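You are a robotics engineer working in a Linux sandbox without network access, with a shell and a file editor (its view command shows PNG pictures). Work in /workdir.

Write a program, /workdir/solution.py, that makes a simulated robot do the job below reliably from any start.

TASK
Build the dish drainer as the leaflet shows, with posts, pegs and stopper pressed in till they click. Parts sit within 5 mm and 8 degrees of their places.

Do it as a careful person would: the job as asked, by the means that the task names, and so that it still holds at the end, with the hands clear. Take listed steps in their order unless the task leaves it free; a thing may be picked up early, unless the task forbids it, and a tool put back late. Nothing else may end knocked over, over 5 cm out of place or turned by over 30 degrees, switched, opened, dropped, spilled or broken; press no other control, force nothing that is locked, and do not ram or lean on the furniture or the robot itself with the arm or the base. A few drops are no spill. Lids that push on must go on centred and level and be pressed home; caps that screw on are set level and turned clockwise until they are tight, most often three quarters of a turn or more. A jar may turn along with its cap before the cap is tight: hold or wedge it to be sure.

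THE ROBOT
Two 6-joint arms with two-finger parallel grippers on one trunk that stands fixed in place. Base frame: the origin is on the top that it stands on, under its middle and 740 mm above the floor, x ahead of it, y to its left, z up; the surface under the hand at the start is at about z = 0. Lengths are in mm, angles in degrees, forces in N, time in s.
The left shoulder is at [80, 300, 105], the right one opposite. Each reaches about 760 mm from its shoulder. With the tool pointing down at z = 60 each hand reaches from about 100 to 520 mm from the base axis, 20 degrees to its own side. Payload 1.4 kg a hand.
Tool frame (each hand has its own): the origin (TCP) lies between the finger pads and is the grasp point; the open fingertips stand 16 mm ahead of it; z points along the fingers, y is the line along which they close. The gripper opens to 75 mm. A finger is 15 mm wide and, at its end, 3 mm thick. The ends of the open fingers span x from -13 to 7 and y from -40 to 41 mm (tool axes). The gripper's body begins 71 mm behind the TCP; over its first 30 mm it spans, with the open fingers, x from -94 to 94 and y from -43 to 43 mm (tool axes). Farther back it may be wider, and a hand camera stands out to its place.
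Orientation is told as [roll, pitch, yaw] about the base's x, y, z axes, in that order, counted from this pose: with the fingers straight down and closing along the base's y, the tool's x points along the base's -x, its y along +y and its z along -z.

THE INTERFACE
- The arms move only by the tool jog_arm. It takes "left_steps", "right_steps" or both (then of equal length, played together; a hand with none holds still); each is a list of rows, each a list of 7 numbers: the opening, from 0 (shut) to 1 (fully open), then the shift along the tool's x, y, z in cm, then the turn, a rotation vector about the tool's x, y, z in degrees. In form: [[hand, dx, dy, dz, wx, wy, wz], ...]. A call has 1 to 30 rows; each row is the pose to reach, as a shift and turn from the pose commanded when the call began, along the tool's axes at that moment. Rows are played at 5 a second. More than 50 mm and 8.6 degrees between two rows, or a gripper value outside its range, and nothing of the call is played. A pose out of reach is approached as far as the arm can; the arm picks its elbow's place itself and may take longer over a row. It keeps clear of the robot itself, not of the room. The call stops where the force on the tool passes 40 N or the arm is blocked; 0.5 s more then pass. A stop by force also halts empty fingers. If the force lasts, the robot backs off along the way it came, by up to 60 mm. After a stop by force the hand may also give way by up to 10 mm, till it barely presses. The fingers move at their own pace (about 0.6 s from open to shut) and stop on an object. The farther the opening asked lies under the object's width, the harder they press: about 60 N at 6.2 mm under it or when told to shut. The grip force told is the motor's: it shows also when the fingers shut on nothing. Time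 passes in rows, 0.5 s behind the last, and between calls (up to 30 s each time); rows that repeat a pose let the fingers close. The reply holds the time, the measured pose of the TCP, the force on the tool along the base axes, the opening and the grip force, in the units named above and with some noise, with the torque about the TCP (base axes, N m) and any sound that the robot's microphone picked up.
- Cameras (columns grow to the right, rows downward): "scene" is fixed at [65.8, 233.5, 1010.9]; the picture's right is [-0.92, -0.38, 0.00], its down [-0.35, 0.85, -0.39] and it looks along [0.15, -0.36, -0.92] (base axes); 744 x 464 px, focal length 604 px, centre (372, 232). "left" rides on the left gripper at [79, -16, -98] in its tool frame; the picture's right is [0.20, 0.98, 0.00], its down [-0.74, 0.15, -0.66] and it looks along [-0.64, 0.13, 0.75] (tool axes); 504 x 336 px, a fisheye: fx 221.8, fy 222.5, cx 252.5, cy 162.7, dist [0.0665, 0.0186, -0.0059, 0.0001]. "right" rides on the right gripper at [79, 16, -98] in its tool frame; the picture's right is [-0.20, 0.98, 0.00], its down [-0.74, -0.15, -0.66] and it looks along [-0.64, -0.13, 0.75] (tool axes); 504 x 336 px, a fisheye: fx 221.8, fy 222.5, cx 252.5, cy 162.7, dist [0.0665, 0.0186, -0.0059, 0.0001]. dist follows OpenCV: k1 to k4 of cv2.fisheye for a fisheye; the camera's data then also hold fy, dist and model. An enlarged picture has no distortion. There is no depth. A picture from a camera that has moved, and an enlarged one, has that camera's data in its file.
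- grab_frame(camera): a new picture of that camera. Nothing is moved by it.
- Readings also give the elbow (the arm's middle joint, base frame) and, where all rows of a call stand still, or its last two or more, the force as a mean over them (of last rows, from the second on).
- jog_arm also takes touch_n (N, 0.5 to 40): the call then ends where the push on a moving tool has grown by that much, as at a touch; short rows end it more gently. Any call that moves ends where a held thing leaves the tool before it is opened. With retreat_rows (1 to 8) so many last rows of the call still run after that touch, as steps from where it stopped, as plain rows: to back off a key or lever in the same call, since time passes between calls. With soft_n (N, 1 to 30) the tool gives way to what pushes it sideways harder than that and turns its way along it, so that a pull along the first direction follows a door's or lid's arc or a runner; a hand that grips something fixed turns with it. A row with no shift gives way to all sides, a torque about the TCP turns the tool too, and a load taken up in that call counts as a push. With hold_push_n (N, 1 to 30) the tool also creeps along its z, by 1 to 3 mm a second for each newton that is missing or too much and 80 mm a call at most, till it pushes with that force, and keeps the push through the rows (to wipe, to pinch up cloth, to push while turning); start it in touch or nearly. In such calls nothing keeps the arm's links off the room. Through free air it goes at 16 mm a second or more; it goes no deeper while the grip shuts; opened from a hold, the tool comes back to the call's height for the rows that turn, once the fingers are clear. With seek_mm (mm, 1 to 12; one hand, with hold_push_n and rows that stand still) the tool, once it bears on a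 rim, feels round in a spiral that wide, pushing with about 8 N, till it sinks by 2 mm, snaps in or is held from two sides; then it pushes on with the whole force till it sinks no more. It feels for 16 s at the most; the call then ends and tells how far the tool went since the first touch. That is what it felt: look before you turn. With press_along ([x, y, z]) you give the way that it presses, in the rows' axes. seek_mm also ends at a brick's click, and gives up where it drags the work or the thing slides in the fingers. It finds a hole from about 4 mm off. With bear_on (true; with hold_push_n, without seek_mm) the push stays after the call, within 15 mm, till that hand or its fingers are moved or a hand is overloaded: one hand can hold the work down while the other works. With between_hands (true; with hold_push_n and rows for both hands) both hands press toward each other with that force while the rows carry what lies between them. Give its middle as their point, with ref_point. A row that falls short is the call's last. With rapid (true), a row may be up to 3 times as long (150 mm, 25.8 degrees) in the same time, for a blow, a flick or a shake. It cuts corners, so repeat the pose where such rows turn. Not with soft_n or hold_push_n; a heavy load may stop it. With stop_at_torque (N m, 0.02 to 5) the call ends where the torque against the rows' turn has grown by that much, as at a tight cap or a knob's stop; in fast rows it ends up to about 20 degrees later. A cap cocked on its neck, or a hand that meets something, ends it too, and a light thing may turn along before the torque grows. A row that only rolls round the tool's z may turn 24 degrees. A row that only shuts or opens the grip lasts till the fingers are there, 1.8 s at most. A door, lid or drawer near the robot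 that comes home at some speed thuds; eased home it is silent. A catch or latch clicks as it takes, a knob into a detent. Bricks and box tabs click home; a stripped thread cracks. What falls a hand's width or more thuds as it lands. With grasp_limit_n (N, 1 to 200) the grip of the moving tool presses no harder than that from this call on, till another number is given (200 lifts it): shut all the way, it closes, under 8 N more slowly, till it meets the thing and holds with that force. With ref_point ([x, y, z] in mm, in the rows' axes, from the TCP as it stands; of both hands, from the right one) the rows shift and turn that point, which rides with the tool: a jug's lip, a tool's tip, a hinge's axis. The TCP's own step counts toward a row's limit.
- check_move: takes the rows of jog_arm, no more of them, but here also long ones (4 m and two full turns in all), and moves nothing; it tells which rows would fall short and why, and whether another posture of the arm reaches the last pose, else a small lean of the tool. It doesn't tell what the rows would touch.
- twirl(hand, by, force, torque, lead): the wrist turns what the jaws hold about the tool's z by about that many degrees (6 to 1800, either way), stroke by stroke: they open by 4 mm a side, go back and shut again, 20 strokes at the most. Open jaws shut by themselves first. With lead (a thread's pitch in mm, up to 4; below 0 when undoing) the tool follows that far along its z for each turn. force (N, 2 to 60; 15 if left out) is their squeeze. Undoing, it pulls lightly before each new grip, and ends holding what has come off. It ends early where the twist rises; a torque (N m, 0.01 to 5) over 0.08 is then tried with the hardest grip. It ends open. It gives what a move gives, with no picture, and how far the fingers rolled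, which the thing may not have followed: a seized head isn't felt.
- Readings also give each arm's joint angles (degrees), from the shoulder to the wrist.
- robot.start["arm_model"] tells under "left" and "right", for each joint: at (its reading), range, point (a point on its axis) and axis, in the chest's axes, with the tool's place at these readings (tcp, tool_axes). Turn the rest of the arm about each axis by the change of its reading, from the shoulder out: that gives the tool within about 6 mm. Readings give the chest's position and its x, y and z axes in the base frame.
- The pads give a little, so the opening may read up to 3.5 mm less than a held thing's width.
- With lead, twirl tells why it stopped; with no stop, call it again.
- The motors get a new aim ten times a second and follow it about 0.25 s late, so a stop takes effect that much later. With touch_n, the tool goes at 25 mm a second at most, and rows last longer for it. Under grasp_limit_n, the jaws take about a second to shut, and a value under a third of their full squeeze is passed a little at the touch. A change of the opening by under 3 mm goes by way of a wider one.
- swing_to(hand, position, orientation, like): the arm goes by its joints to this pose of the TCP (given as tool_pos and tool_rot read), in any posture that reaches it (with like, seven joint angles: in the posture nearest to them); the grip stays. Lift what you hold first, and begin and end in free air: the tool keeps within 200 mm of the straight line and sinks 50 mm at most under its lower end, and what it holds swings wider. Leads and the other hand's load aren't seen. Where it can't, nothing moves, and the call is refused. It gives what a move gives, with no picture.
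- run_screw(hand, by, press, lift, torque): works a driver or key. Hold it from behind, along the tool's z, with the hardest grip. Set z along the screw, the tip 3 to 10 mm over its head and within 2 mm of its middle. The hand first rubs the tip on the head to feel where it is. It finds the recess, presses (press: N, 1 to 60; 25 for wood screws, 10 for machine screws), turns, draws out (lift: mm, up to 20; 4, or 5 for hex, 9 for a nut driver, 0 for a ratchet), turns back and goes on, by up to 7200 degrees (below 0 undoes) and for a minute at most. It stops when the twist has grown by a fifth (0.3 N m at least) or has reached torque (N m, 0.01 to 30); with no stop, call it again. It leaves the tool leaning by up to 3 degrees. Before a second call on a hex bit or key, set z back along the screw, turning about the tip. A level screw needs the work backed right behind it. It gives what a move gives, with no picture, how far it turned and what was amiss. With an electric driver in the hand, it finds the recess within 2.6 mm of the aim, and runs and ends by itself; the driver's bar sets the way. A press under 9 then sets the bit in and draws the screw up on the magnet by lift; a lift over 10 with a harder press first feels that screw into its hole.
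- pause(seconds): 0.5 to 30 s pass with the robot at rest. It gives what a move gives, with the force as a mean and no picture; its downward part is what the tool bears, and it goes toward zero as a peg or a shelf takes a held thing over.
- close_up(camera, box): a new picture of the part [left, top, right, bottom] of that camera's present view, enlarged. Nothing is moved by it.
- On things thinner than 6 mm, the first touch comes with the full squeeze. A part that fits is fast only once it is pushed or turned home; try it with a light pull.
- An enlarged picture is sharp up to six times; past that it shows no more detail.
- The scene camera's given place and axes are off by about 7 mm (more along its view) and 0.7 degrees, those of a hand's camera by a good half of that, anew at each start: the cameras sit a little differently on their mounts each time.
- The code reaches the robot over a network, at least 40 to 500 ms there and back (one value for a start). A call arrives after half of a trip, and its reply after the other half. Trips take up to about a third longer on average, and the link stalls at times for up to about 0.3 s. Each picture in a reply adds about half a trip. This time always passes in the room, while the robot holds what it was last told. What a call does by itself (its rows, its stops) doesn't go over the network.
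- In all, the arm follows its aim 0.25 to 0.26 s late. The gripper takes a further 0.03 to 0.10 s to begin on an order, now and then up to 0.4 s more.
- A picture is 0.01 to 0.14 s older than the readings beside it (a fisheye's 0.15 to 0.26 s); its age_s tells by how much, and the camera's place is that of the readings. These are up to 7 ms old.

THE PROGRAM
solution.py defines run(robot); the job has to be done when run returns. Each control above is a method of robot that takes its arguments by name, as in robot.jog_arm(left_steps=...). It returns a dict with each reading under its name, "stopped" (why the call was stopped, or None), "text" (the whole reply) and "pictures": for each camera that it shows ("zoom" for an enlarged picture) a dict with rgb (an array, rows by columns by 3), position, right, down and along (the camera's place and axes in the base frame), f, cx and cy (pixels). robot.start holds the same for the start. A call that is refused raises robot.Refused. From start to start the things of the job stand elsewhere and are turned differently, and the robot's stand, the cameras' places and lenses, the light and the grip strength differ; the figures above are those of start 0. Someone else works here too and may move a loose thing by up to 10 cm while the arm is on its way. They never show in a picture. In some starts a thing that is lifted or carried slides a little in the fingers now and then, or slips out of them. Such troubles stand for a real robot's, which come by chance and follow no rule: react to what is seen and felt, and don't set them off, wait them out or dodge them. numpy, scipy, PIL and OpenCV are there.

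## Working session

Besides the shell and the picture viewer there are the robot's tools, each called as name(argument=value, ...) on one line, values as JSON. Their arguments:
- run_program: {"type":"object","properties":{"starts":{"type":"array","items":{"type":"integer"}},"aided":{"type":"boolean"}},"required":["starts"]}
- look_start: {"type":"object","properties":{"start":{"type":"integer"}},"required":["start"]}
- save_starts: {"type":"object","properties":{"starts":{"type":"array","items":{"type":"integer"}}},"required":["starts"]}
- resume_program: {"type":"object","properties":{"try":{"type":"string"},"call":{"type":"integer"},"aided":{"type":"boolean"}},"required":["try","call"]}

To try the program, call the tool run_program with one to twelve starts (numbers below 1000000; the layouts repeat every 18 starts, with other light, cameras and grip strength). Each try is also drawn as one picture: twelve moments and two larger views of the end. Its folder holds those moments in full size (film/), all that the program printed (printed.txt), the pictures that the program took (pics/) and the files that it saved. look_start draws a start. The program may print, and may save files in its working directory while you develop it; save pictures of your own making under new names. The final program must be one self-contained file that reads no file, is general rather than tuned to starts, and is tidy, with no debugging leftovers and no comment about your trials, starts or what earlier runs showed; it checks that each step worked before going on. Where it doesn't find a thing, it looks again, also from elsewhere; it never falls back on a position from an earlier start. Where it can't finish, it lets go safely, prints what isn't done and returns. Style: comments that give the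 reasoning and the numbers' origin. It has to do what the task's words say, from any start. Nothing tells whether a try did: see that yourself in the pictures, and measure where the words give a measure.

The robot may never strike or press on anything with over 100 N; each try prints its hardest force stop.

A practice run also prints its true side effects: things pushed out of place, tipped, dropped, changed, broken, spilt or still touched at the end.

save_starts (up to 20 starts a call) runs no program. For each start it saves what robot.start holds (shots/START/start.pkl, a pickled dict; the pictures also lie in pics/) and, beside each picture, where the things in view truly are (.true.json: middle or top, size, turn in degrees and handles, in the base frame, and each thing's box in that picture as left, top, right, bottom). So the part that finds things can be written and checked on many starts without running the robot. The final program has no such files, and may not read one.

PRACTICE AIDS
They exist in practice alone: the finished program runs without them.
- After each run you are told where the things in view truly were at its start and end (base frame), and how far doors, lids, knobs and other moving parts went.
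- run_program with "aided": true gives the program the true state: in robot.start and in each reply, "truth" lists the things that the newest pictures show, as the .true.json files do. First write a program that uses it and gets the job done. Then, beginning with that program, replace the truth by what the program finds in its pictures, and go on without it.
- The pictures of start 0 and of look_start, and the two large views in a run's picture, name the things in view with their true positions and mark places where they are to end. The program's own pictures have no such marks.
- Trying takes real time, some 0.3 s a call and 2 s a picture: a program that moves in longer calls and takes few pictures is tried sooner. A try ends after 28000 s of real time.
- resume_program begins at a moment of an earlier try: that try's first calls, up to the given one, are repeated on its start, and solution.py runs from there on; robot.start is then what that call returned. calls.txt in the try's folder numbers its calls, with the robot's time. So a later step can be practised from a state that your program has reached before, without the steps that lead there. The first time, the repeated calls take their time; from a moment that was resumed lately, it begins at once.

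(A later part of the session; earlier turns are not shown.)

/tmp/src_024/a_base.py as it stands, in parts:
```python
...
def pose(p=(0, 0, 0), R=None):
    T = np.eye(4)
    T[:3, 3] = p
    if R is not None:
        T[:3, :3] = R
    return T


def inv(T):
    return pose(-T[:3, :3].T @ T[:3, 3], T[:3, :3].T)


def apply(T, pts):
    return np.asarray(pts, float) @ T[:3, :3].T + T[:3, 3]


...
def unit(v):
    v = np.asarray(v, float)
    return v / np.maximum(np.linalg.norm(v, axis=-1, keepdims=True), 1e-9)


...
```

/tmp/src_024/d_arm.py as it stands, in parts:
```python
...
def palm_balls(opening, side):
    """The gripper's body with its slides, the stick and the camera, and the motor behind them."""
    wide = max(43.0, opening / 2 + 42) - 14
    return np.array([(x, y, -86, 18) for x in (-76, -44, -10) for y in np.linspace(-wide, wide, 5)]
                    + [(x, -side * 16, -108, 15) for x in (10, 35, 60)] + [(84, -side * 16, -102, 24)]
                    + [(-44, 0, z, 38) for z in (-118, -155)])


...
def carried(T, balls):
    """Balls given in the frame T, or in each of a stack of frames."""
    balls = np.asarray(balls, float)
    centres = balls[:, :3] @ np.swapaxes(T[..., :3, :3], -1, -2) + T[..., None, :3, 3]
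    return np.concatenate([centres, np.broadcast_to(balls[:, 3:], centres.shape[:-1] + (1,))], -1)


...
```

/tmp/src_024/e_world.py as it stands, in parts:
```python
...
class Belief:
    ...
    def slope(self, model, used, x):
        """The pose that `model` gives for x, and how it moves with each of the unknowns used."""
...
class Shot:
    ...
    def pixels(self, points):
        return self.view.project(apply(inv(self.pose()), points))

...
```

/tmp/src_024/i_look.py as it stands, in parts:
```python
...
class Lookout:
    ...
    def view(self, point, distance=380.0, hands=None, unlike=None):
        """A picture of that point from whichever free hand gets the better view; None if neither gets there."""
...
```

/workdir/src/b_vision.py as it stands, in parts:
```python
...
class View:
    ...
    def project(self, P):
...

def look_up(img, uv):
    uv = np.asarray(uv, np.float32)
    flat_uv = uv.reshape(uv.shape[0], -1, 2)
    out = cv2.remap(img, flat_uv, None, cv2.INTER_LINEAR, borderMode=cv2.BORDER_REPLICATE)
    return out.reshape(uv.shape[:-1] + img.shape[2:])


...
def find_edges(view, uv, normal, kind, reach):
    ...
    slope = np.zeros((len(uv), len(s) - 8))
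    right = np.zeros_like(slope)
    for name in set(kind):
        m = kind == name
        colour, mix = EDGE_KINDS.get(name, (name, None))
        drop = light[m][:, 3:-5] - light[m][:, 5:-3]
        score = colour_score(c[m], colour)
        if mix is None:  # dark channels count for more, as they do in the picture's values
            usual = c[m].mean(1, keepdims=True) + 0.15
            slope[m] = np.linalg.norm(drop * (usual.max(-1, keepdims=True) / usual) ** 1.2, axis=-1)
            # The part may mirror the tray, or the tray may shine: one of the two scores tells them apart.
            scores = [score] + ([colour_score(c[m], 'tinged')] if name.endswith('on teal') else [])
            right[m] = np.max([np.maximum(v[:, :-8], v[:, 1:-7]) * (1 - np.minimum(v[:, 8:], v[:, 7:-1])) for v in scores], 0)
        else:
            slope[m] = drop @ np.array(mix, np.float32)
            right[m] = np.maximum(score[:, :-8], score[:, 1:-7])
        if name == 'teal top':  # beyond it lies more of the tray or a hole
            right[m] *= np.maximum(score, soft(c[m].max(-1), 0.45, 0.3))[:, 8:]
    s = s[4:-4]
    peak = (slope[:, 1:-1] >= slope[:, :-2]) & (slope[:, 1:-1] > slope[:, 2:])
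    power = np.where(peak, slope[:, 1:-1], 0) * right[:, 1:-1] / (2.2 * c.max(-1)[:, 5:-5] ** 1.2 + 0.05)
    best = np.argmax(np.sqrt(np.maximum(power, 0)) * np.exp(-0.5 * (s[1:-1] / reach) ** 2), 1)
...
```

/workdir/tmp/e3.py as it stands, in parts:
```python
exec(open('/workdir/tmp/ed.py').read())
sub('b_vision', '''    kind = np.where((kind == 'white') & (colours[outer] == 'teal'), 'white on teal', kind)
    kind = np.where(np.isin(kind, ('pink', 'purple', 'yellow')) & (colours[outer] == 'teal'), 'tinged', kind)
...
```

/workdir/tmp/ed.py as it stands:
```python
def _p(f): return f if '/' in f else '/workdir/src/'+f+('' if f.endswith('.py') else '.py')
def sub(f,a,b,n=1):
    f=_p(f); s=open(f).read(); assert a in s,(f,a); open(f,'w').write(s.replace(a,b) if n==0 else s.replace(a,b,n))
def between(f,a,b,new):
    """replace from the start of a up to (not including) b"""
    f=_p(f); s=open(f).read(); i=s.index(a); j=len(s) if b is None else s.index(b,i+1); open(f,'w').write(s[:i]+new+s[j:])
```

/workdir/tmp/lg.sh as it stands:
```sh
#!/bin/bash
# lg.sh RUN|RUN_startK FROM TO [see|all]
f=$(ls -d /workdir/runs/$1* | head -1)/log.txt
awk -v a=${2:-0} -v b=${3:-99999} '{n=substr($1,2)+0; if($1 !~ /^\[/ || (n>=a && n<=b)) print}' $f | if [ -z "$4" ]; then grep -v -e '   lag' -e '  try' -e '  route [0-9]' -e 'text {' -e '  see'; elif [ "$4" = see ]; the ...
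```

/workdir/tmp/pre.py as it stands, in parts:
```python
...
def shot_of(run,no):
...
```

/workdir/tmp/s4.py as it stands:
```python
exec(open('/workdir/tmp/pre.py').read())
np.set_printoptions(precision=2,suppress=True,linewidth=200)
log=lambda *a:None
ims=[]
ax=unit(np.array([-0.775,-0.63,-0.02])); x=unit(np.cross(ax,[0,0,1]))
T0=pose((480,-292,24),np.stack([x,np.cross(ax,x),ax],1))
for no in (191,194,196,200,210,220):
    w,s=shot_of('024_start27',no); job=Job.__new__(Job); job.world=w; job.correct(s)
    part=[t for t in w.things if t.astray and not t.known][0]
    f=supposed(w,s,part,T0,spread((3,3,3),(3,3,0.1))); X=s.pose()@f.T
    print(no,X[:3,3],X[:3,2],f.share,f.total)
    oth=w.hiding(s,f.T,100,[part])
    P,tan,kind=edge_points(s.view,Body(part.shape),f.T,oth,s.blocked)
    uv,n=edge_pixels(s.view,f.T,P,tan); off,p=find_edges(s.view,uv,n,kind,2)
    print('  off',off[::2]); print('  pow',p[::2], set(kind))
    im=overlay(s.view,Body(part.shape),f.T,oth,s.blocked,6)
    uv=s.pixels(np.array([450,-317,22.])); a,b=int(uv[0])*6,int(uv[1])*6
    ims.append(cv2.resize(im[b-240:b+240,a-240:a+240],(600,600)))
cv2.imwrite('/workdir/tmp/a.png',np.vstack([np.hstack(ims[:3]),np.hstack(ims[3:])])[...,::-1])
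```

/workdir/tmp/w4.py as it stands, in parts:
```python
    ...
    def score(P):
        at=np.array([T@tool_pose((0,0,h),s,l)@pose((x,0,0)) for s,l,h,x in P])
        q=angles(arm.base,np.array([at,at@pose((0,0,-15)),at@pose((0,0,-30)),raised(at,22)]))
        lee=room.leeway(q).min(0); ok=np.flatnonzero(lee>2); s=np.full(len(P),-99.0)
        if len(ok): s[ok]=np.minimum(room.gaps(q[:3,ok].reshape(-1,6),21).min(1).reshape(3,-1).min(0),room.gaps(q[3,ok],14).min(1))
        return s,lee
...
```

View /workdir/tmp/a.png

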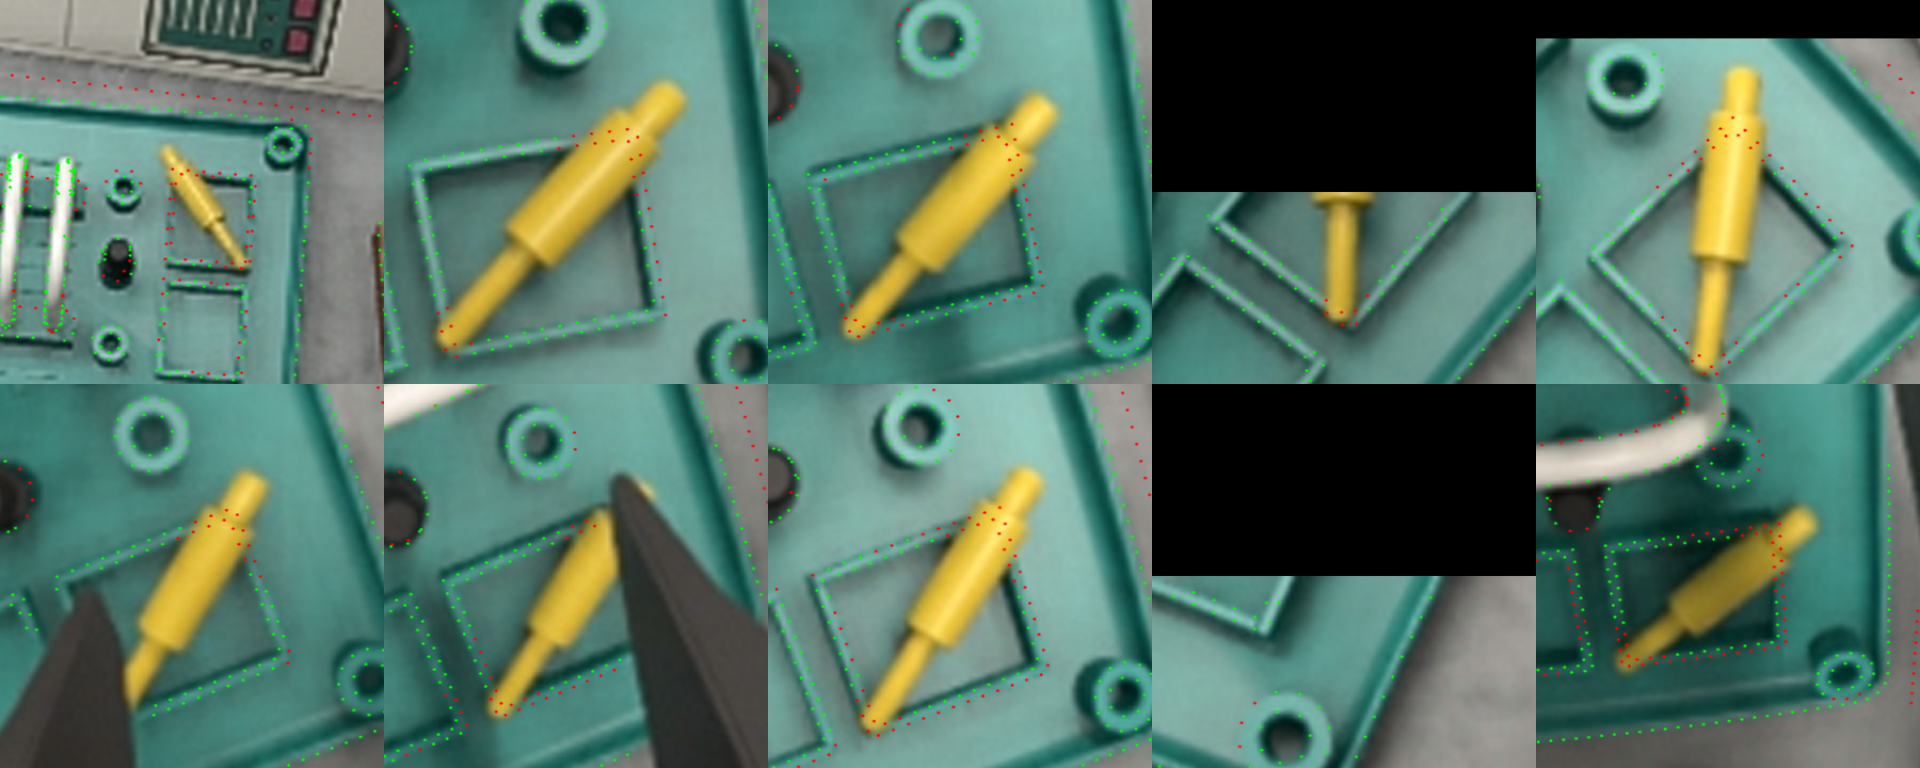

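```bash
cd /workdir; cat > tmp/e4.py <<'E'
exec(open('/workdir/tmp/ed.py').read())
sub('b_vision',"""            usual = c[m].mean(1, keepdims=True) + 0.15
            slope[m] = np.linalg.norm(drop * (usual.max(-1, keepdims=True) / usual) ** 1.2, axis=-1)
""","""            usual = c[m].mean(1, keepdims=True) + 0.15
            scale = (usual.max(-1, keepdims=True) / usual) ** 1.2
            # A round part darkens towards its outline, so a change along its own colour counts for less.
            own = unit((light[m] * score[..., None] ** 2).sum(1, keepdims=True) * scale)
            slope[m] = np.linalg.norm(drop * scale - SHADE * (drop * scale * own).sum(-1, keepdims=True) * own, axis=-1)
""")
sub('b_vision',"def look_up(img, uv):","SHADE = 0.6\n\n\ndef look_up(img, uv):")
E
python3 tmp/e4.py; sed -i 's/(191,194,196,200,210,220)/(191,194,196,200,202,220)/' tmp/s4.py; for k in 0 0.5 0.7 0.85; do sed -i "s/^SHADE = .*/SHADE = $k/" src/b_vision.py; echo SHADE $k; python3 tmp/s4.py | grep -v pow; done
```

```text
SHADE 0
191 [ 479.16 -292.32   23.56] [-0.77 -0.64 -0.02] 0.6521739130434783 23
  off [-0.06 -0.39 -0.02 -1.2  -1.34 -0.09 -1.48 -0.93 -0.44 -0.27 -0.67 -0.59]
194 [ 482.02 -291.85   21.69] [-0.79 -0.62 -0.05] 0.7843137254901961 51
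  off [-0.04  0.04 -0.1  -1.49 -0.05 -1.   -0.87 -0.53 -0.39 -0.32 -0.13 -0.64  0.34 -0.56 -0.65 -0.58 -1.11 -0.67 -1.13 -1.78 -1.53 -1.47 -0.21 -0.25  0.05  0.49]
196 [ 480.89 -292.76   21.86] [-0.77 -0.64 -0.06] 0.6078431372549019 51
  off [-1.63 -1.51  0.03 -0.28 -0.04 -1.35 -1.19 -1.27 -1.5  -1.43 -0.54 -0.54 -0.07  0.01  0.04  0.05 -0.52 -0.49 -1.14 -0.98 -1.29 -0.08 -0.28 -0.27 -0.57 -0.22]
200 [ 481.14 -292.42   23.37] [-0.77 -0.64 -0.02] 0.6739130434782609 46
  off [ 0.88 -0.32  0.01 -0.03  0.88 -0.09 -0.03 -0.37 -0.13 -0.63  0.06 -1.02 -1.87 -1.92 -1.76  0.72 -0.18 -0.12  0.05 -1.96 -2.   -0.22 -0.72]
SHADE 0.5
191 [ 480.22 -292.64   24.03] [-0.77 -0.63 -0.01] 1.0 23
  off [-0.06  0.15  0.32  0.54 -0.09  0.05 -1.1  -0.59 -0.68 -0.3  -0.51 -0.4 ]
194 [ 481.39 -291.75   22.54] [-0.77 -0.64 -0.03] 0.7307692307692307 52
  off [ 0.45 -0.   -0.04  0.16  0.19  0.16 -0.02 -0.08 -0.3   0.16 -0.43 -0.23  0.29 -1.03 -1.32 -1.06  0.07 -0.93 -0.82  0.22 -0.21 -0.27 -1.7  -1.24 -1.46 -0.08  0.02]
196 [ 481.57 -293.33   21.7 ] [-0.77 -0.64 -0.06] 0.8431372549019608 51
  off [-0.87 -0.26 -0.11 -0.23 -0.1  -0.84 -0.82 -0.73 -0.96 -0.93 -0.89 -1.3  -0.45 -0.47 -0.33  0.01 -0.75 -0.11 -0.91 -0.75 -0.93 -0.36 -0.55 -0.59 -0.65  0.01]
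200 [ 480.48 -292.56   24.51] [-0.77 -0.64 -0.02] 0.8297872340425532 47
  off [ 0.68  0.28  0.16  0.11  0.46 -0.33 -0.43 -0.31  0.38 -0.27  0.39 -0.74  0.33 -0.33 -0.04  0.36 -0.38  0.52  0.62 -1.47 -1.57 -0.01 -1.33]
SHADE 0.7
191 [ 479.8  -292.02   23.89] [-0.77 -0.64 -0.01] 0.9565217391304348 23
  off [-0.14  0.57  0.07  0.85  0.4   0.11  0.47  1.56 -0.26 -0.47 -0.21  1.39]
194 [ 481.17 -291.96   23.21] [-0.77 -0.64 -0.03] 0.8113207547169812 53
  off [ 0.68  0.21 -0.02  0.23  0.18 -0.05  0.62 -0.21 -0.28  0.25 -0.25  0.25 -0.11  0.59 -1.2   0.25  0.2  -2.    1.31 -0.12 -0.27  0.09 -0.05 -1.38 -1.14  1.8  -0.73]
196 [ 481.63 -293.35   21.92] [-0.76 -0.65 -0.06] 0.75 52
  off [-0.45  0.13 -0.01 -0.21  0.1  -0.02 -0.09 -0.35 -0.55 -0.63 -1.08 -1.58 -0.28 -0.91 -0.71 -0.4  -1.83  0.02  0.1  -0.02 -0.06  2.   -1.6  -1.49  0.44 -1.3 ]
200 [ 480.19 -292.59   25.21] [-0.77 -0.64 -0.01] 0.8085106382978723 47
  off [ 0.62  0.25  0.13  0.22  0.21  0.08 -0.62  1.39  0.32  1.79  0.04 -0.89 -0.84  0.18  0.1   0.12  0.26  0.53  0.93  1.13  0.76  0.14 -1.32  1.16]
SHADE 0.85
191 [ 479.66 -292.01   23.95] [-0.77 -0.63 -0.02] 0.782608695652174 23
  off [-0.08  0.73  0.12  0.98  0.64  0.18  0.31  1.33  0.73  0.02  0.3   1.05]
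194 [ 480.49 -292.36   25.15] [-0.77 -0.64 -0.01] 0.7037037037037037 54
  off [ 0.59  0.16 -0.05  0.28  0.21 -0.18  1.26  1.63  2.    0.31 -0.14  0.29 -0.06  0.6   1.62  0.21  0.06 -0.16  0.67  1.58  0.22  0.39  1.37  1.4   0.53  1.35 -1.61]
196 [ 481.03 -292.7    24.93] [-0.79 -0.61 -0.02] 0.7037037037037037 54
  off [ 1.71  0.07  0.04 -0.13  0.18 -0.27  0.32  0.5  -1.65 -1.1   0.43  0.08  0.58 -0.56  0.08  0.57  0.11  1.39  0.93 -2.    0.9  -0.19 -0.04 -0.02  0.39  0.17 -0.18]
200 [ 480.19 -292.63   25.16] [-0.77 -0.64 -0.01] 0.7659574468085106 47
  off [ 0.68  0.3   0.19  0.18  0.05  0.21  2.    1.36  0.34  1.48  0.08  2.   -0.67  0.35  0.28  0.17  0.28  0.51  0.85  1.25  0.79  0.43 -0.66  1.06]Traceback (most recent call last):
  File "/workdir/tmp/s4.py", line 18, in <module>
    ims.append(cv2.resize(im[b-240:b+240,a-240:a+240],(600,600)))
               ~~~~~~~~~~^^^^^^^^^^^^^^^^^^^^^^^^^^^^^^^^^^^^^^^
cv2.error: OpenCV(4.12.0) /io/opencv/modules/imgproc/src/resize.cpp:4208: error: (-215:Assertion failed) !ssize.empty() in function 'resize'

Traceback (most recent call last):
  File "/workdir/tmp/s4.py", line 18, in <module>
    ims.append(cv2.resize(im[b-240:b+240,a-240:a+240],(600,600)))
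               ~~~~~~~~~~^^^^^^^^^^^^^^^^^^^^^^^^^^^^^^^^^^^^^^^
cv2.error: OpenCV(4.12.0) /io/opencv/modules/imgproc/src/resize.cpp:4208: error: (-215:Assertion failed) !ssize.empty() in function 'resize'

Traceback (most recent call last):
  File "/workdir/tmp/s4.py", line 18, in <module>
    ims.append(cv2.resize(im[b-240:b+240,a-240:a+240],(600,600)))
               ~~~~~~~~~~^^^^^^^^^^^^^^^^^^^^^^^^^^^^^^^^^^^^^^^
cv2.error: OpenCV(4.12.0) /io/opencv/modules/imgproc/src/resize.cpp:4208: error: (-215:Assertion failed) !ssize.empty() in function 'resize'

Traceback (most recent call last):
  File "/workdir/tmp/s4.py", line 18, in <module>
    ims.append(cv2.resize(im[b-240:b+240,a-240:a+240],(600,600)))
               ~~~~~~~~~~^^^^^^^^^^^^^^^^^^^^^^^^^^^^^^^^^^^^^^^
cv2.error: OpenCV(4.12.0) /io/opencv/modules/imgproc/src/resize.cpp:4208: error: (-215:Assertion failed) !ssize.empty() in function 'resize'
```

```bash
cd /workdir; sed -i "s/^SHADE = .*/SHADE = 0.5/" src/b_vision.py; tmp/lg.sh 024_start37 347 356 all | cut -c1-260; cat tmp/w8.py; python3 tmp/w8.py; grep -n -E "^ *(350|351|39[0-3]) " runs/024_start37/calls.txt | cut -c1-200; tmp/lg.sh 024_start37 387 394 all | cut -c1-220
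```

```text
[347 1554] PLAN long rail right 4.6 [27.8   0.   19.55] [ 0.57  0.   -0.82] [100.86 -82.82   0.  ] [-0.  0.  1.] 18 
[348 1559]  near 1.2 12.2
[348 1559]   route 3 0 12.2 [12.31 12.23] [111.95  44.12] 120 False
[349 1567]    lag [-0.11  0.15 -0.07 -0.07 -0.07  0.24] [ 1.  1.  1. -1.  1.  1.] band [0.06 0.03 0.23 0.42 0.35 0.28] bias [ 0.05 -0.4   0.14 -0.01 -0.09  0.1 ] [ 1.5 -0.1  1.5]
[350 1571]   see right tray 0.48 161 [ 0.28 -0.15  0.53 -0.02  0.37 -0.04] [ 418.79 -106.98   -0.74] False
[350 1571]   see right holder 0.6 33 [ 0.27  1.14  2.73  0.26 -0.1   0.01] [365.65 189.72   0.29] True
[350 1571]   see right long rail 0.98 159 [-0.01  0.22 -0.11  0.26 -0.51 -0.45] [196.87 -92.48  -0.  ] True
[350 1571]   see right short rail 0.88 30 [ 0.08 -0.17 -0.15  0.    0.07 -0.04] [388.74  86.15  -0.3 ] True
[350 1571]   see right short rail 0.95 21 [-0.02  0.03  0.03  0.01  0.04 -0.01] [330.68 141.37   0.06] True
[350 1571]   see right long rail 0.98 216 [ 2.47  1.5   1.3   0.16 -0.25 -0.06] [100.24 -80.6    0.32] True
[350 1571]  pre [-5.32  0.26  0.95 -0.11 -0.62  1.03]
[351 1576]    lag [-0.09  1.13  0.46 -3.33 -0.37  0.07] [ 1.  1.  1. -1.  1.  1.] band [0.03 0.06 0.21 0.44 0.33 0.32] bias [ 0.01 -0.35  0.11 -0.04 -0.12  0.19] [ 2.   1.8 28.9]
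[351 1576] TROUBLE something holds the right arm back
[351 1576] MARK trouble
[355 1583]   text {} | the right upper arm leant on something, up to 65 N / hardest press of base, trunk or arm so far: 60 N / stops so far: 1 / stopped in row 6 (right hand): the arm was blocked (upper arm on something outside); 
[355 1583]   STOP the right upper arm leant on something, up to 65 N / hardest press of base, trunk or arm so far: 60 N / stops so far: 1 / stopped in row 6 (right hand): the arm was blocked (upper arm on something outside); the c
[356 1585] TROUBLE stopped in row 6 (right hand): the arm was blocked (upper arm on something outside); the commanded pose is now the measured one
[356 1585] MARK trouble
exec(open('/workdir/tmp/pre.py').read())
np.set_printoptions(precision=0,suppress=True,linewidth=200)
log=lambda *a:None
job=undump('/workdir/runs/024_start37/st/job0351.pkl'); w=job.world; arm=w.arms['right']
q=arm.true_angles(); print(np.degrees(q), arm.pose()[:3,3], w.wall)
hand,limbs=arm.balls(q,36)
for name,B in (('palm',hand[-22:]),('limbs',limbs)):
    for b,g in zip(B,solid_gaps(B,FEET['right'])): print(name,b,round(g),round(b[2]-b[3]))
print(Room(w,arm).gaps(q[None],36))
job=undump('/workdir/runs/024_start37/st/job0356.pkl'); w=job.world; arm=w.arms['right']
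print(Room(w,arm).gaps(arm.true_angles()[None],36)); print(arm.balls(arm.true_angles(),36)[1][4:8])
job=undump('/workdir/runs/024_start37/st/job0380.pkl'); w=job.world; arm=w.arms['right']
print(Room(w,arm).gaps(arm.true_angles()[None],36)); print(arm.balls(arm.true_angles(),36)[1][4:8])
[ 79. -23. 137.  33.  -3.  -5.] [102. -61.  21.] [array([  76., -493.,    0.]), array([ 474., -494.,    0.])]
palm [131. -89.  73.  14.] 40 59
palm [149. -49. 135.  18.] 40 117
palm [126. -47. 135.  18.] 40 117
palm [103. -45. 135.  18.] 40 117
palm [ 80. -43. 135.  18.] 40 117
palm [ 57. -41. 135.  18.] 40 117
palm [146. -76. 117.  18.] 40 99
palm [123. -74. 117.  18.] 40 99
palm [100. -72. 117.  18.] 40 99
palm [ 78. -70. 117.  18.] 40 99
palm [ 55. -68. 117.  18.] 40 99
palm [ 144. -104.   99.   18.] 40 81
palm [ 121. -102.   99.   18.] 40 81
palm [  98. -100.   98.   18.] 40 80
palm [ 75. -98.  98.  18.] 40 80
palm [ 52. -96.  98.  18.] 40 80
palm [  79. -127.  106.   15.] 40 91
palm [  78. -148.   92.   15.] 40 77
palm [  76. -169.   78.   15.] 40 63
palm [  74. -186.   60.   24.] 32 36
palm [ 99. -89. 144.  38.] 40 106
palm [  97. -110.  175.   38.] 40 137
limbs [  61. -296.  142.   42.] -52 100
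limbs [  57. -313.  183.   42.] -10 141
limbs [  54. -330.  225.   42.] 34 183
limbs [  51. -348.  266.   42.] 40 224
limbs [  47. -365.  307.   42.] 40 265
limbs [  44. -382.  348.   52.] 40 296
limbs [  55. -324.  371.   50.] 40 321
limbs [  65. -277.  355.   40.] 40 315
limbs [  71. -247.  331.   40.] 40 291
limbs [  76. -217.  306.   40.] 40 266
limbs [  82. -186.  282.   40.] 40 242
limbs [  89. -156.  246.   44.] 40 202
limbs [  99. -105.  250.   35.] 40 215
limbs [103. -83. 206.  38.] 40 168
limbs [108. -57. 223.  34.] 40 189
[[40. 40. 40. 40.  9. 40. 40. 40. 40. 40. 40. 40. 40. 40. 40. 40. 40. 40. 40. 40. 40. 40. 40. 29. 40. 40. 40. 40. 40. 40. 40. 40. 32. 30.  7.]]
[[ 40.  40.  40.  40.  40.  40.  40.  40.  40.  40.  40.  40.  40.  40.  40.  40.  40.  40.  40.  40.  40.  40.  40.  40.  40.  40.  40.  40.  40.  40. -21.  40.  21.   2.  40.]]
[[  31. -428.  265.   42.]
 [  25. -457.  297.   52.]
 [  35. -413.  341.   50.]
 [  46. -364.  345.   40.]]
[[ 40.  40.  40.  40.  40.  40.  40.  40.  40.  40.  40.  40.  40.  40.  40.  40.  40.  40.  40.  40.  40.  40.  40.  40.  40.  40.  40.  40.  40.  40. -20.  40.   7. -13.  40.]]
[[   7. -427.  259.   42.]
 [  -6. -456.  289.   52.]
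 [  10. -418.  338.   50.]
 [  30. -372.  347.   40.]]
350:350 874.0 s jog_arm
351:351 875.1 s swing_to
390:390 931.2 s jog_arm
391:391 932.8 s jog_arm
392:392 934.2 s jog_arm
393:393 940.2 s jog_arm
[387 1633] PLAN long rail right 1.3 [ 0.   0.  19.9] [ 0.21  0.   -0.98] [100.24 -80.6    0.32] [-0. -0.  1.] 18 
[388 1636]  near 1.8 20.8
[388 1636]   route 1 0 -17.8 [-17.78  20.8 ] [110.86  49.55] 111 False
[389 1639]    lag [ 0.09  0.39 -0.02  0.03  0.3   0.03] [ 1.  1. -1.  1.  1.  1.] band [0.03 0.06 0.21 0.44 0.33 0.32] bias [ 0.01 -0.35  0.11 -0.04 -0.12  0.19] [ 0.3 -1.6 -0.7]
[390 1642]   see right tray 0.56 215 [-1.24 -0.25  0.57 -0.06  0.36  0.04] [ 417.47 -106.57   -1.12] True
[390 1642]   see right long rail 1.0 120 [ 0.02  0.18 -0.38  0.06  0.    0.  ] [196.75 -92.48  -0.07] True
[390 1642]   see right short rail 0.97 29 [ 0.07 -0.15 -0.16 -0.02  0.05 -0.04] [388.62  86.13  -0.33] True
[390 1642]   see right short rail 0.88 7 [ 0.02 -0.02 -0.03 -0.    0.01 -0.01] [330.58 141.33   0.  ] False
[390 1642]   see right long rail 0.98 189 [ 0.47  0.25  0.43  0.03 -0.07  0.08] [100.14 -80.01   0.4 ] True
[390 1643]  pre [-0.72 -0.84  0.73  0.03  0.15 -0.1 ]
[391 1647]    lag [ 0.09  0.11 -0.31  0.24  0.12 -0.2 ] [ 1.  1.  1. -1.  1.  1.] band [0.05 0.14 0.22 0.44 0.39 0.33] bias [ 0.04 -0.21  0.1  -0.03 -0.01  0.2 ] [1.2 0.7 1.7]
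[391 1647]  at [-0.79 -0.36 -0.69  0.11  0.07 -0.26] [1.2 0.7 1.7]
[392 1649]  shut 16.8 [-0.67 -0.7  -0.65 -0.01  0.06 -0.29] [0.4 0.1 0.5]
[393 1651]  put cost [0.41]
[393 1651]  near 1.4 16.2
[393 1651]   route 3 0 14.6 [14.59 16.19] [ 41.29 124.4 ] 131 True
[394 1662]    lag [ 0.16  0.2  -0.02 -0.23  0.01 -0.12] [-1.  1. -1.  1. -1. -1.] band [0.07 0.16 0.16 0.4  0.42 0.29] bias [ 0.07 -0.17 -0.01  0.06  0.03  0.13] [-3.2 -1.7 -2.3]
```

```bash
cd /workdir; cat > tmp/s5.py <<'E'
exec(open('/workdir/tmp/pre.py').read())
np.set_printoptions(precision=2,suppress=True,linewidth=200)
log=lambda *a:None
ims=[]
for run,no,name in [('024_start37',387,'left'),('024_start37',347,'right'),('024_start37',350,'left'),('024_start27',191,'right'),('024_start37',390,'left'),('024_start27',191,'left')]:
    w,s=shot_of(run,no); arm=w.arms[name]; S=6
    im=cv2.resize(np.ascontiguousarray(s.view.rgb),None,fx=S,fy=S,interpolation=cv2.INTER_CUBIC)
    im=(255*(im/255.)**0.6).astype(np.uint8)
    B=carried(arm.pose(),palm_balls(arm.opening,arm.side)); C=carried(inv(s.pose()),B)
    for uv,b in zip(s.view.project(C[:,:3]),C):
        cv2.circle(im,tuple(((uv+.5)*S).astype(int)),int(S*s.view.f[0]*b[3]/(b[2] if s.view.dist is None else np.linalg.norm(b[:3]))),(0,255,0),1)
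    uv=s.pixels(apply(arm.pose(),(20,0,-90))); a,b=int(np.clip(uv[0],0,s.view.w))*S,int(np.clip(uv[1],0,s.view.h))*S
    pad=np.pad(im,((500,500),(500,500),(0,0)))
    ims.append(cv2.resize(pad[b+500-480:b+500+480,a+500-480:a+500+480],(620,620)))
cv2.imwrite('/workdir/tmp/a.png',np.vstack([np.hstack(ims[:3]),np.hstack(ims[3:])])[...,::-1])
E
python3 tmp/s5.py
```

```text
(no output)
```

View /workdir/tmp/a.png

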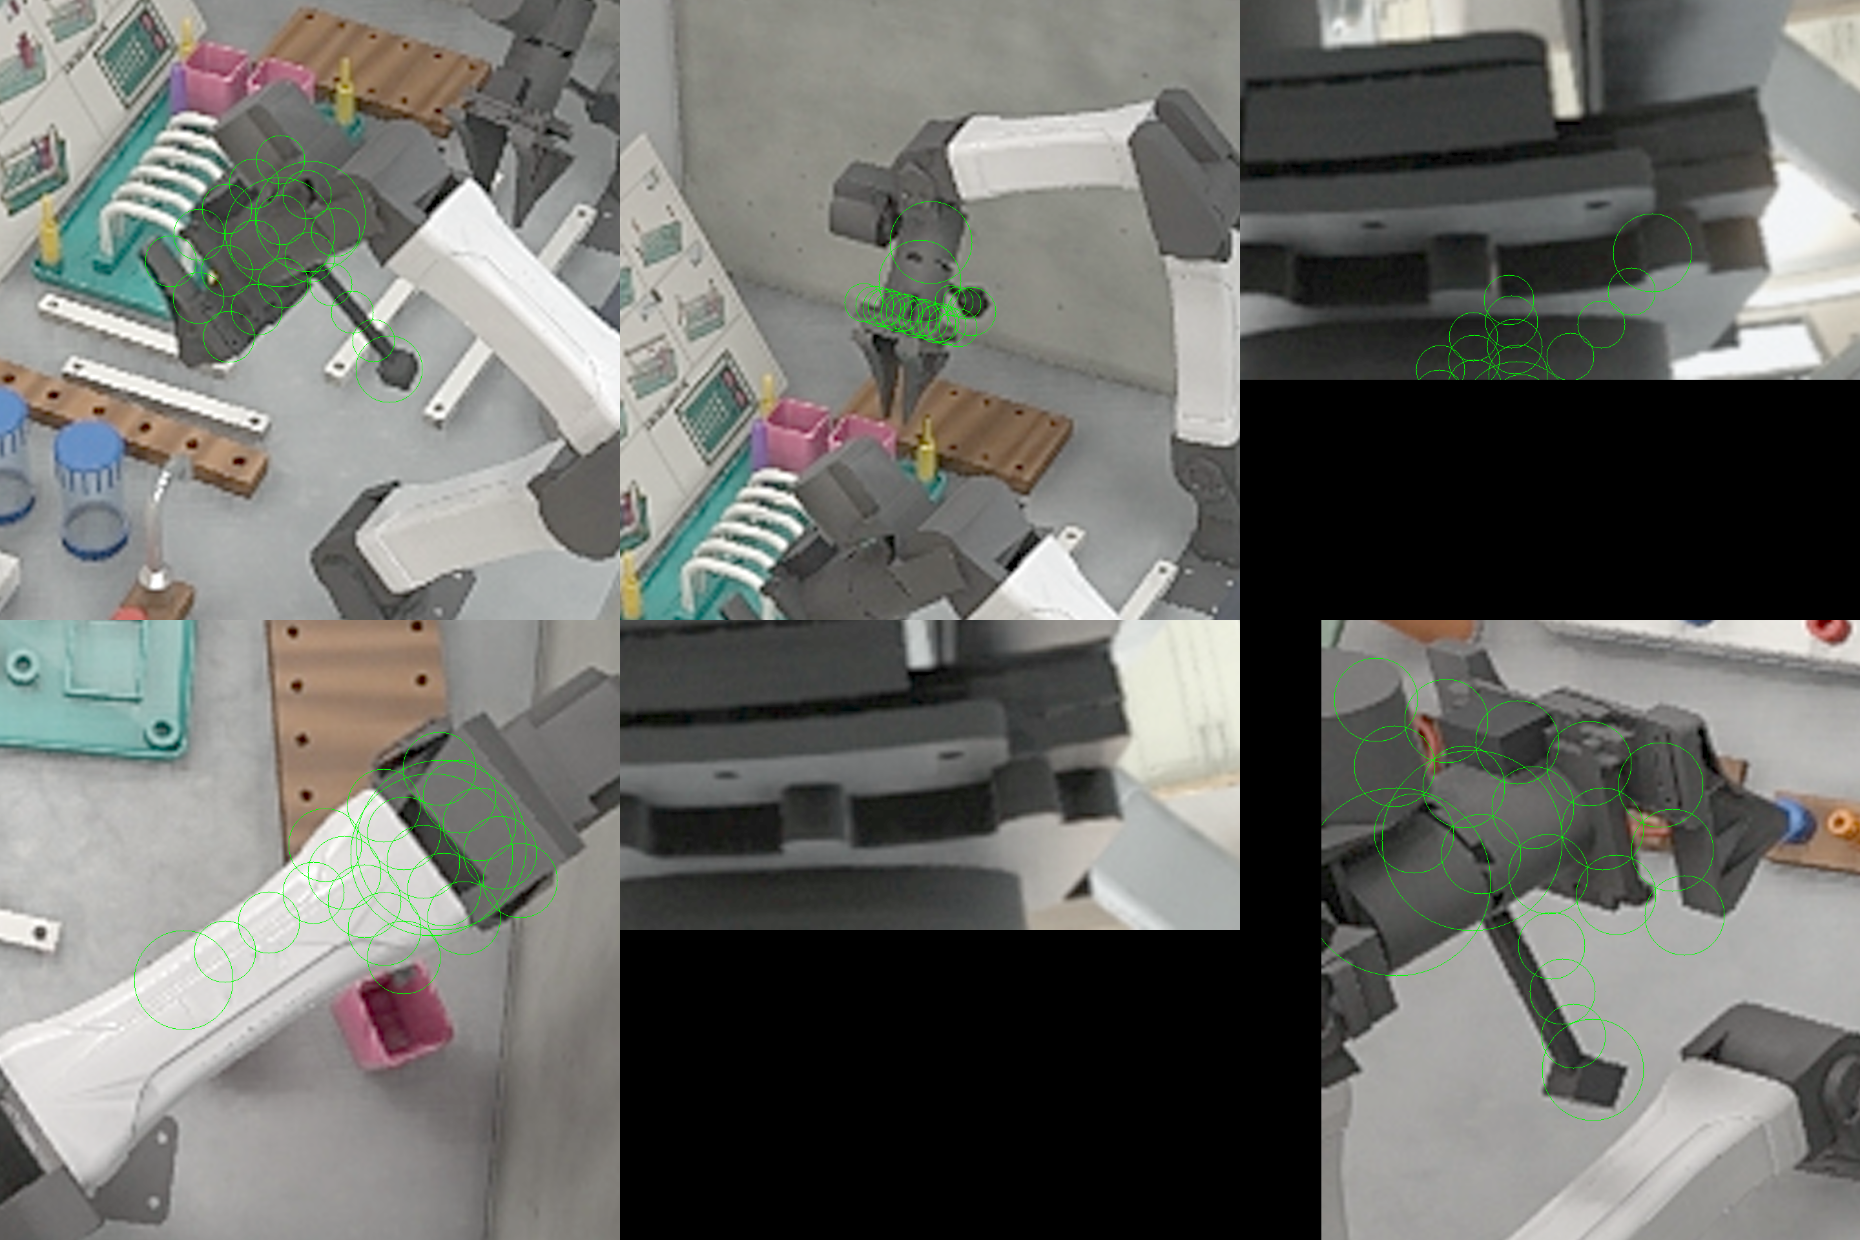

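```bash
cd /workdir; tmp/lg.sh 024_start26 17 48 see | cut -c1-200; tmp/lg.sh 024_start32 325 392 | cut -c1-200
```

```text
[17 70]   see left stopper 0.92 22 [-0.76 -4.05  1.34 -0.07  0.48 -0.22] [181.15 314.61   0.02] True
[17 70]  pre [-2.62 -1.74 -3.56  0.49  0.32  0.45]
[18 74]  at [-0.53  0.76 -0.07 -0.19 -0.09 -0.05] [-0.2 -0.4  1.3]
[19 76]  shut 13.9 [-0.55  0.75 -0.46 -0.32 -0.35 -0.08] [-1.9 -1.2  3.5]
[20 78]  put cost [4.58]
[20 78]  near 6.6 14.0
[23 96]   see left tray 0.98 710 [-3.66  4.41  5.58 -1.05 -1.23  0.04] [410.26 -70.53   0.05] True
[23 96]   see left rack 0.83 265 [-0.15 -0.23  2.02 -0.28  0.01 -0.08] [ 328.11 -336.71    0.11] True
[23 96]   see left long rail 1.0 112 [ 0.2   0.07 -0.04 -0.05 -0.06  0.05] [269.95 -37.51  -0.04] True
[25 102]   see left tray 0.96 773 [ 1.19 -1.11 -0.54  0.02  0.07 -0.17] [409.45 -71.01  -0.18] True
[25 102]   see left stopper 1.0 8 [-0.26  0.08  0.04  0.2   0.11  0.  ] [ 409.89 -118.05   36.43] False
[25 103]  tips [[-4.3, -3.1, 29.7]] 1.91
[27 112]   see right tray 0.65 245 [-0.46 -2.39  0.92 -0.32  0.18  0.19] [408.3  -72.03  -0.17] True
[27 112]   see right holder 0.78 74 [-2.56  0.5   0.92  0.04  0.07  0.19] [465.2  262.96  -0.03] True
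[27 112]   see right rack 0.63 173 [-2.14 -1.61  0.77  0.1   0.29  0.07] [ 323.35 -339.54    0.09] True
[27 112]   see right long rail 1.0 93 [ 0.01 -0.01  0.17  0.02 -0.01  0.12] [185.05 -19.69   0.01] True
[27 112]   see right long rail 1.0 113 [-0.15 -0.11 -0.07  0.01 -0.02  0.04] [266.93 -39.77  -0.06] True
[27 112]   see right short rail 0.92 24 [ 0.02  0.   -0.02 -0.    0.01  0.01] [422.11 124.51  -0.03] True
[27 112]   see right short rail 0.84 31 [ 0.02 -0.03  0.16 -0.01 -0.04 -0.02] [324.31 193.45   0.02] True
[28 115]   see right tray 0.73 658 [-0.49  0.11 -0.57 -0.3   0.1   0.2 ] [407.16 -73.24  -0.25] True
[28 115]   see right stopper 0.97 64 [ 0.04  0.81 -1.3   1.05  0.01  0.01] [ 407.5  -121.52   35.24] True
[28 115]  aside [[-4.0, -1.9, 28.6]] 1.05 True
[28 115] TROUBLE out of reach
[28 115] MARK trouble
[32 126]  put cost [4.54]
[32 126]  near 1.3 14.0
[35 143]   see left tray 0.97 545 [ 2.47 -1.24 -1.44 -0.41 -0.14 -0.09] [406.95 -74.94  -0.29] True
[35 144]   WIDER stopper 0.5 4
[35 144]   see left stopper 0.62 10 [-9.78 -0.92  5.1  -0.94 14.93 -0.12] [ 403.8  -132.13   38.99] True
[35 144]  tips [[-5.9, -2.0, 32.3]] 1.2
[35 144]  put cost [inf]
[35 144] TROUBLE no room to set in the stopper
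[35 144] MARK trouble
[40 157]   WIDER stopper 0.25 4
[40 157]   see left stopper 1.0 8 [  9.2    0.42  -0.89   0.41 -13.34   0.03] [ 402.1  -126.86  190.53] False
[40 157] SET DOWN False [120.   -30.    34.18] [-0.12 -0.32 -0.94]
[43 174]   see left tray 0.65 201 [ 4.51 -0.24  4.17  0.24 -0.73 -0.27] [406.49 -74.92  -0.24] True
[43 174]   see left rack 0.65 261 [-1.86 -0.19  1.49 -0.21  0.2  -0.08] [ 323.64 -339.04    0.19] True
[43 174]   see left long rail 1.0 159 [-0.61 -0.11  0.29  0.07  0.05 -0.12] [184.38 -19.77   0.06] True
[43 174]   see left long rail 1.0 128 [-0.09 -0.08  0.29  0.06 -0.04 -0.07] [266.42 -39.51   0.03] True
[325 1267]  pushed [[1.5, -1.3, 8.1], [1.5, -1.3, 8.4]] [0.2 0.1 6.3] False
[327 1279]  in [[1.5, -1.6, 7.4], [1.5, -1.6, 7.7]] [ 2.   1.1 12. ] False
[330 1292]  tips [[1.4, -1.1, 27.6], [1.3, -1.1, 27.7]] 0.56
[333 1316]  aside [[1.6, -1.1, 28.3], [1.4, -1.0, 28.2]] 0.48 True
[334 1321]  aim  [[0.2, -0.6, 16.5], [0.3, -0.7, 16.5]]
[335 1324]  tips [[0.2, -0.5, 16.3], [0.3, -0.6, 16.4]] 0.49
[336 1336]  pushed [[0.7, -1.8, 11.9], [0.8, -1.9, 12.1]] [-2.8 -0.4  2.8] False
[336 1336]  in [[0.7, -1.8, 11.9], [0.8, -1.9, 12.1]] [-2.8 -0.4  2.8] False
[339 1346]  tips [[0.8, -1.7, 31.9], [0.8, -1.8, 31.9]] 0.54
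[341 1356]  aside [[0.6, -1.9, 31.9], [0.7, -2.0, 31.9]] 0.45 True
[342 1362]  aim  [[-0.7, 0.8, 14.7], [-0.7, 0.8, 14.4]]
[343 1365]  tips [[-0.4, 1.0, 14.6], [-0.4, 1.0, 14.3]] 0.47
[344 1375]  pushed [[0.3, -1.0, 7.7], [0.3, -1.0, 7.5]] [ 5.1  0.8 12. ] False
[346 1387]  in [[0.4, -1.2, 7.4], [0.4, -1.2, 7.3]] [-0.5 -0.9  9.5] False
[349 1397]  tips [[0.7, -1.2, 27.6], [0.6, -1.2, 27.3]] 0.53
[351 1404]  aside [[0.8, -1.4, 28.0], [0.8, -1.3, 27.7]] 0.45 True
[352 1409]  aim  [[0.7, -0.6, 16.1], [0.7, -0.6, 15.9]]
[353 1413]  tips [[1.0, -0.7, 16.0], [1.0, -0.7, 15.9]] 0.48
[354 1422]  pushed [[1.3, -1.3, 8.1], [1.3, -1.3, 7.9]] [-0.2 -0.4  3.4] False
[356 1433]  in [[1.3, -1.4, 7.6], [1.3, -1.3, 7.4]] [-0.4 -0.9  9.4] False
[358 1439] TROUBLE the cup does not go in
[358 1439] MARK trouble
[364 1451]  put cost [1.38]
[364 1451]  near 1.1 13.6
[367 1473]  tips [[-0.6, 0.2, 26.3], [-0.6, 0.2, 26.4]] 0.54
[368 1479]  aim  [[0.4, -0.9, 16.5], [0.3, -0.8, 16.7]]
[369 1482]  tips [[1.1, -0.8, 16.7], [1.0, -0.7, 16.8]] 0.52
[370 1487]  aim  [[0.3, -0.1, 16.1], [0.1, 0.1, 15.8]]
[371 1491]  tips [[0.3, -0.1, 16.2], [0.2, -0.0, 16.0]] 0.51
[372 1500]  pushed [[0.5, -0.9, 0.3], [0.3, -0.8, -0.1]] [ 0.8 -1.1  7.7] True
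[372 1500]  in [[0.5, -0.9, 0.3], [0.3, -0.8, -0.1]] [ 0.8 -1.1  7.7] True
[376 1509] MARK done 14 cup
[377 1517] PLAN long rail right 3.4 [13.9   0.   19.55] [ 0.57  0.   -0.82] [202.43 -44.73   0.19] [ 0. -0.  1.] 18 
[378 1520]  near 1.1 18.8
[380 1531]  pre [-0.46  0.05  1.11 -0.17 -0.26  0.06]
[381 1536]  at [-0.34 -0.42 -0.17  0.33  0.13  0.03] [-0.1 -0.4  1.7]
[382 1538]  shut 16.9 [-0.5  -0.43 -0.44  0.4   0.11 -0.01] [ 0.1 -2.1  4.1]
[383 1540]  put cost [1.18]
[383 1540]  near 1.5 16.2
[385 1555]   WIDER long rail 0.68 195
[385 1556]  tips [[-2.8, 3.0, 45.9], [-2.8, 4.2, 47.1]] 4.54
[388 1569]  above [[-4.7, -2.7, 43.2], [-4.7, -0.4, 45.2]] 0.7
[388 1569]  put cost [inf]
[388 1569] TROUBLE no room to set in the long rail
[388 1569] MARK trouble
```

```bash
cd /workdir; tmp/lg.sh 024_start32 315 325 | cut -c1-200;  tmp/lg.sh 024_start32 383 388 see | cut -c1-200; ls runs/024_start32/st | grep -E "fit0(32|33|38)"; python3 - <<'E'
import cv2,numpy as np
ims=[cv2.resize(cv2.imread('/workdir/runs/024_start32/st/fit%04d.jpg'%k),(960,640)) for k in (324,333,385,387)]
cv2.imwrite('/workdir/tmp/a.png',np.vstack([np.hstack(ims[:2]),np.hstack(ims[2:])]))
E
```

```text
[316 1208]  pre [-1.54  0.5  -0.07 -0.86 -0.1   1.13]
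[317 1211]  at [ 0.55 -0.86  0.7   0.21  0.11 -0.02] [0.5 1.2 0.9]
[318 1216]  shut 44.8 [ 0.8  -0.96  0.59  0.2   0.11 -0.08] [ 0.1 -1.5  3.9]
[319 1219]  put cost [1.26]
[319 1219]  near 1.5 13.6
[322 1246]  tips [[-2.9, 3.8, 28.4], [-3.2, 4.1, 28.4]] 0.67
[323 1251]  aim  [[0.1, -0.4, 15.9], [0.1, -0.5, 16.1]]
[324 1257]  tips [[1.1, 0.0, 15.6], [1.1, -0.0, 15.8]] 0.65
[325 1267]  pushed [[1.5, -1.3, 8.1], [1.5, -1.3, 8.4]] [0.2 0.1 6.3] False
[383 1540]  put cost [1.18]
[383 1540]  near 1.5 16.2
[385 1555]   see right tray 0.82 100 [-1.93  1.53  0.91  0.17  0.14  0.11] [397.66 -48.06  -1.42] True
[385 1555]   WIDER long rail 0.68 195
[385 1555]   see right long rail 0.76 207 [-0.69  2.57  3.34  0.63 -0.14 -0.26] [477.39 -52.44 105.76] True
[385 1556]  tips [[-2.8, 3.0, 45.9], [-2.8, 4.2, 47.1]] 4.54
[387 1563]   see scene tray 0.94 273 [ 0.35 -0.87 -0.35 -0.12  0.04 -0.1 ] [396.88 -48.38  -1.51] True
[387 1563]   see scene long rail 0.97 344 [ -2.14  -7.37  -2.27 -19.48   0.14  -0.19] [482.77 -54.84 102.93] True
[388 1568]   see scene tray 0.65 58 [-0.08 -0.08 -0.09 -0.    0.02 -0.04] [397.66 -48.12  -1.59] True
[388 1568]   see scene long rail 0.86 93 [ 0.31 -0.27 -0.02  0.2   0.05  0.14] [482.81 -54.74 103.05] True
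[388 1569]  above [[-4.7, -2.7, 43.2], [-4.7, -0.4, 45.2]] 0.7
[388 1569]  put cost [inf]
[388 1569] TROUBLE no room to set in the long rail
[388 1569] MARK trouble
fit0322.jpg
fit0324.jpg
fit0330.jpg
fit0333.jpg
fit0335.jpg
fit0339.jpg
fit0380.jpg
fit0385.jpg
fit0387.jpg
fit0388.jpg
```

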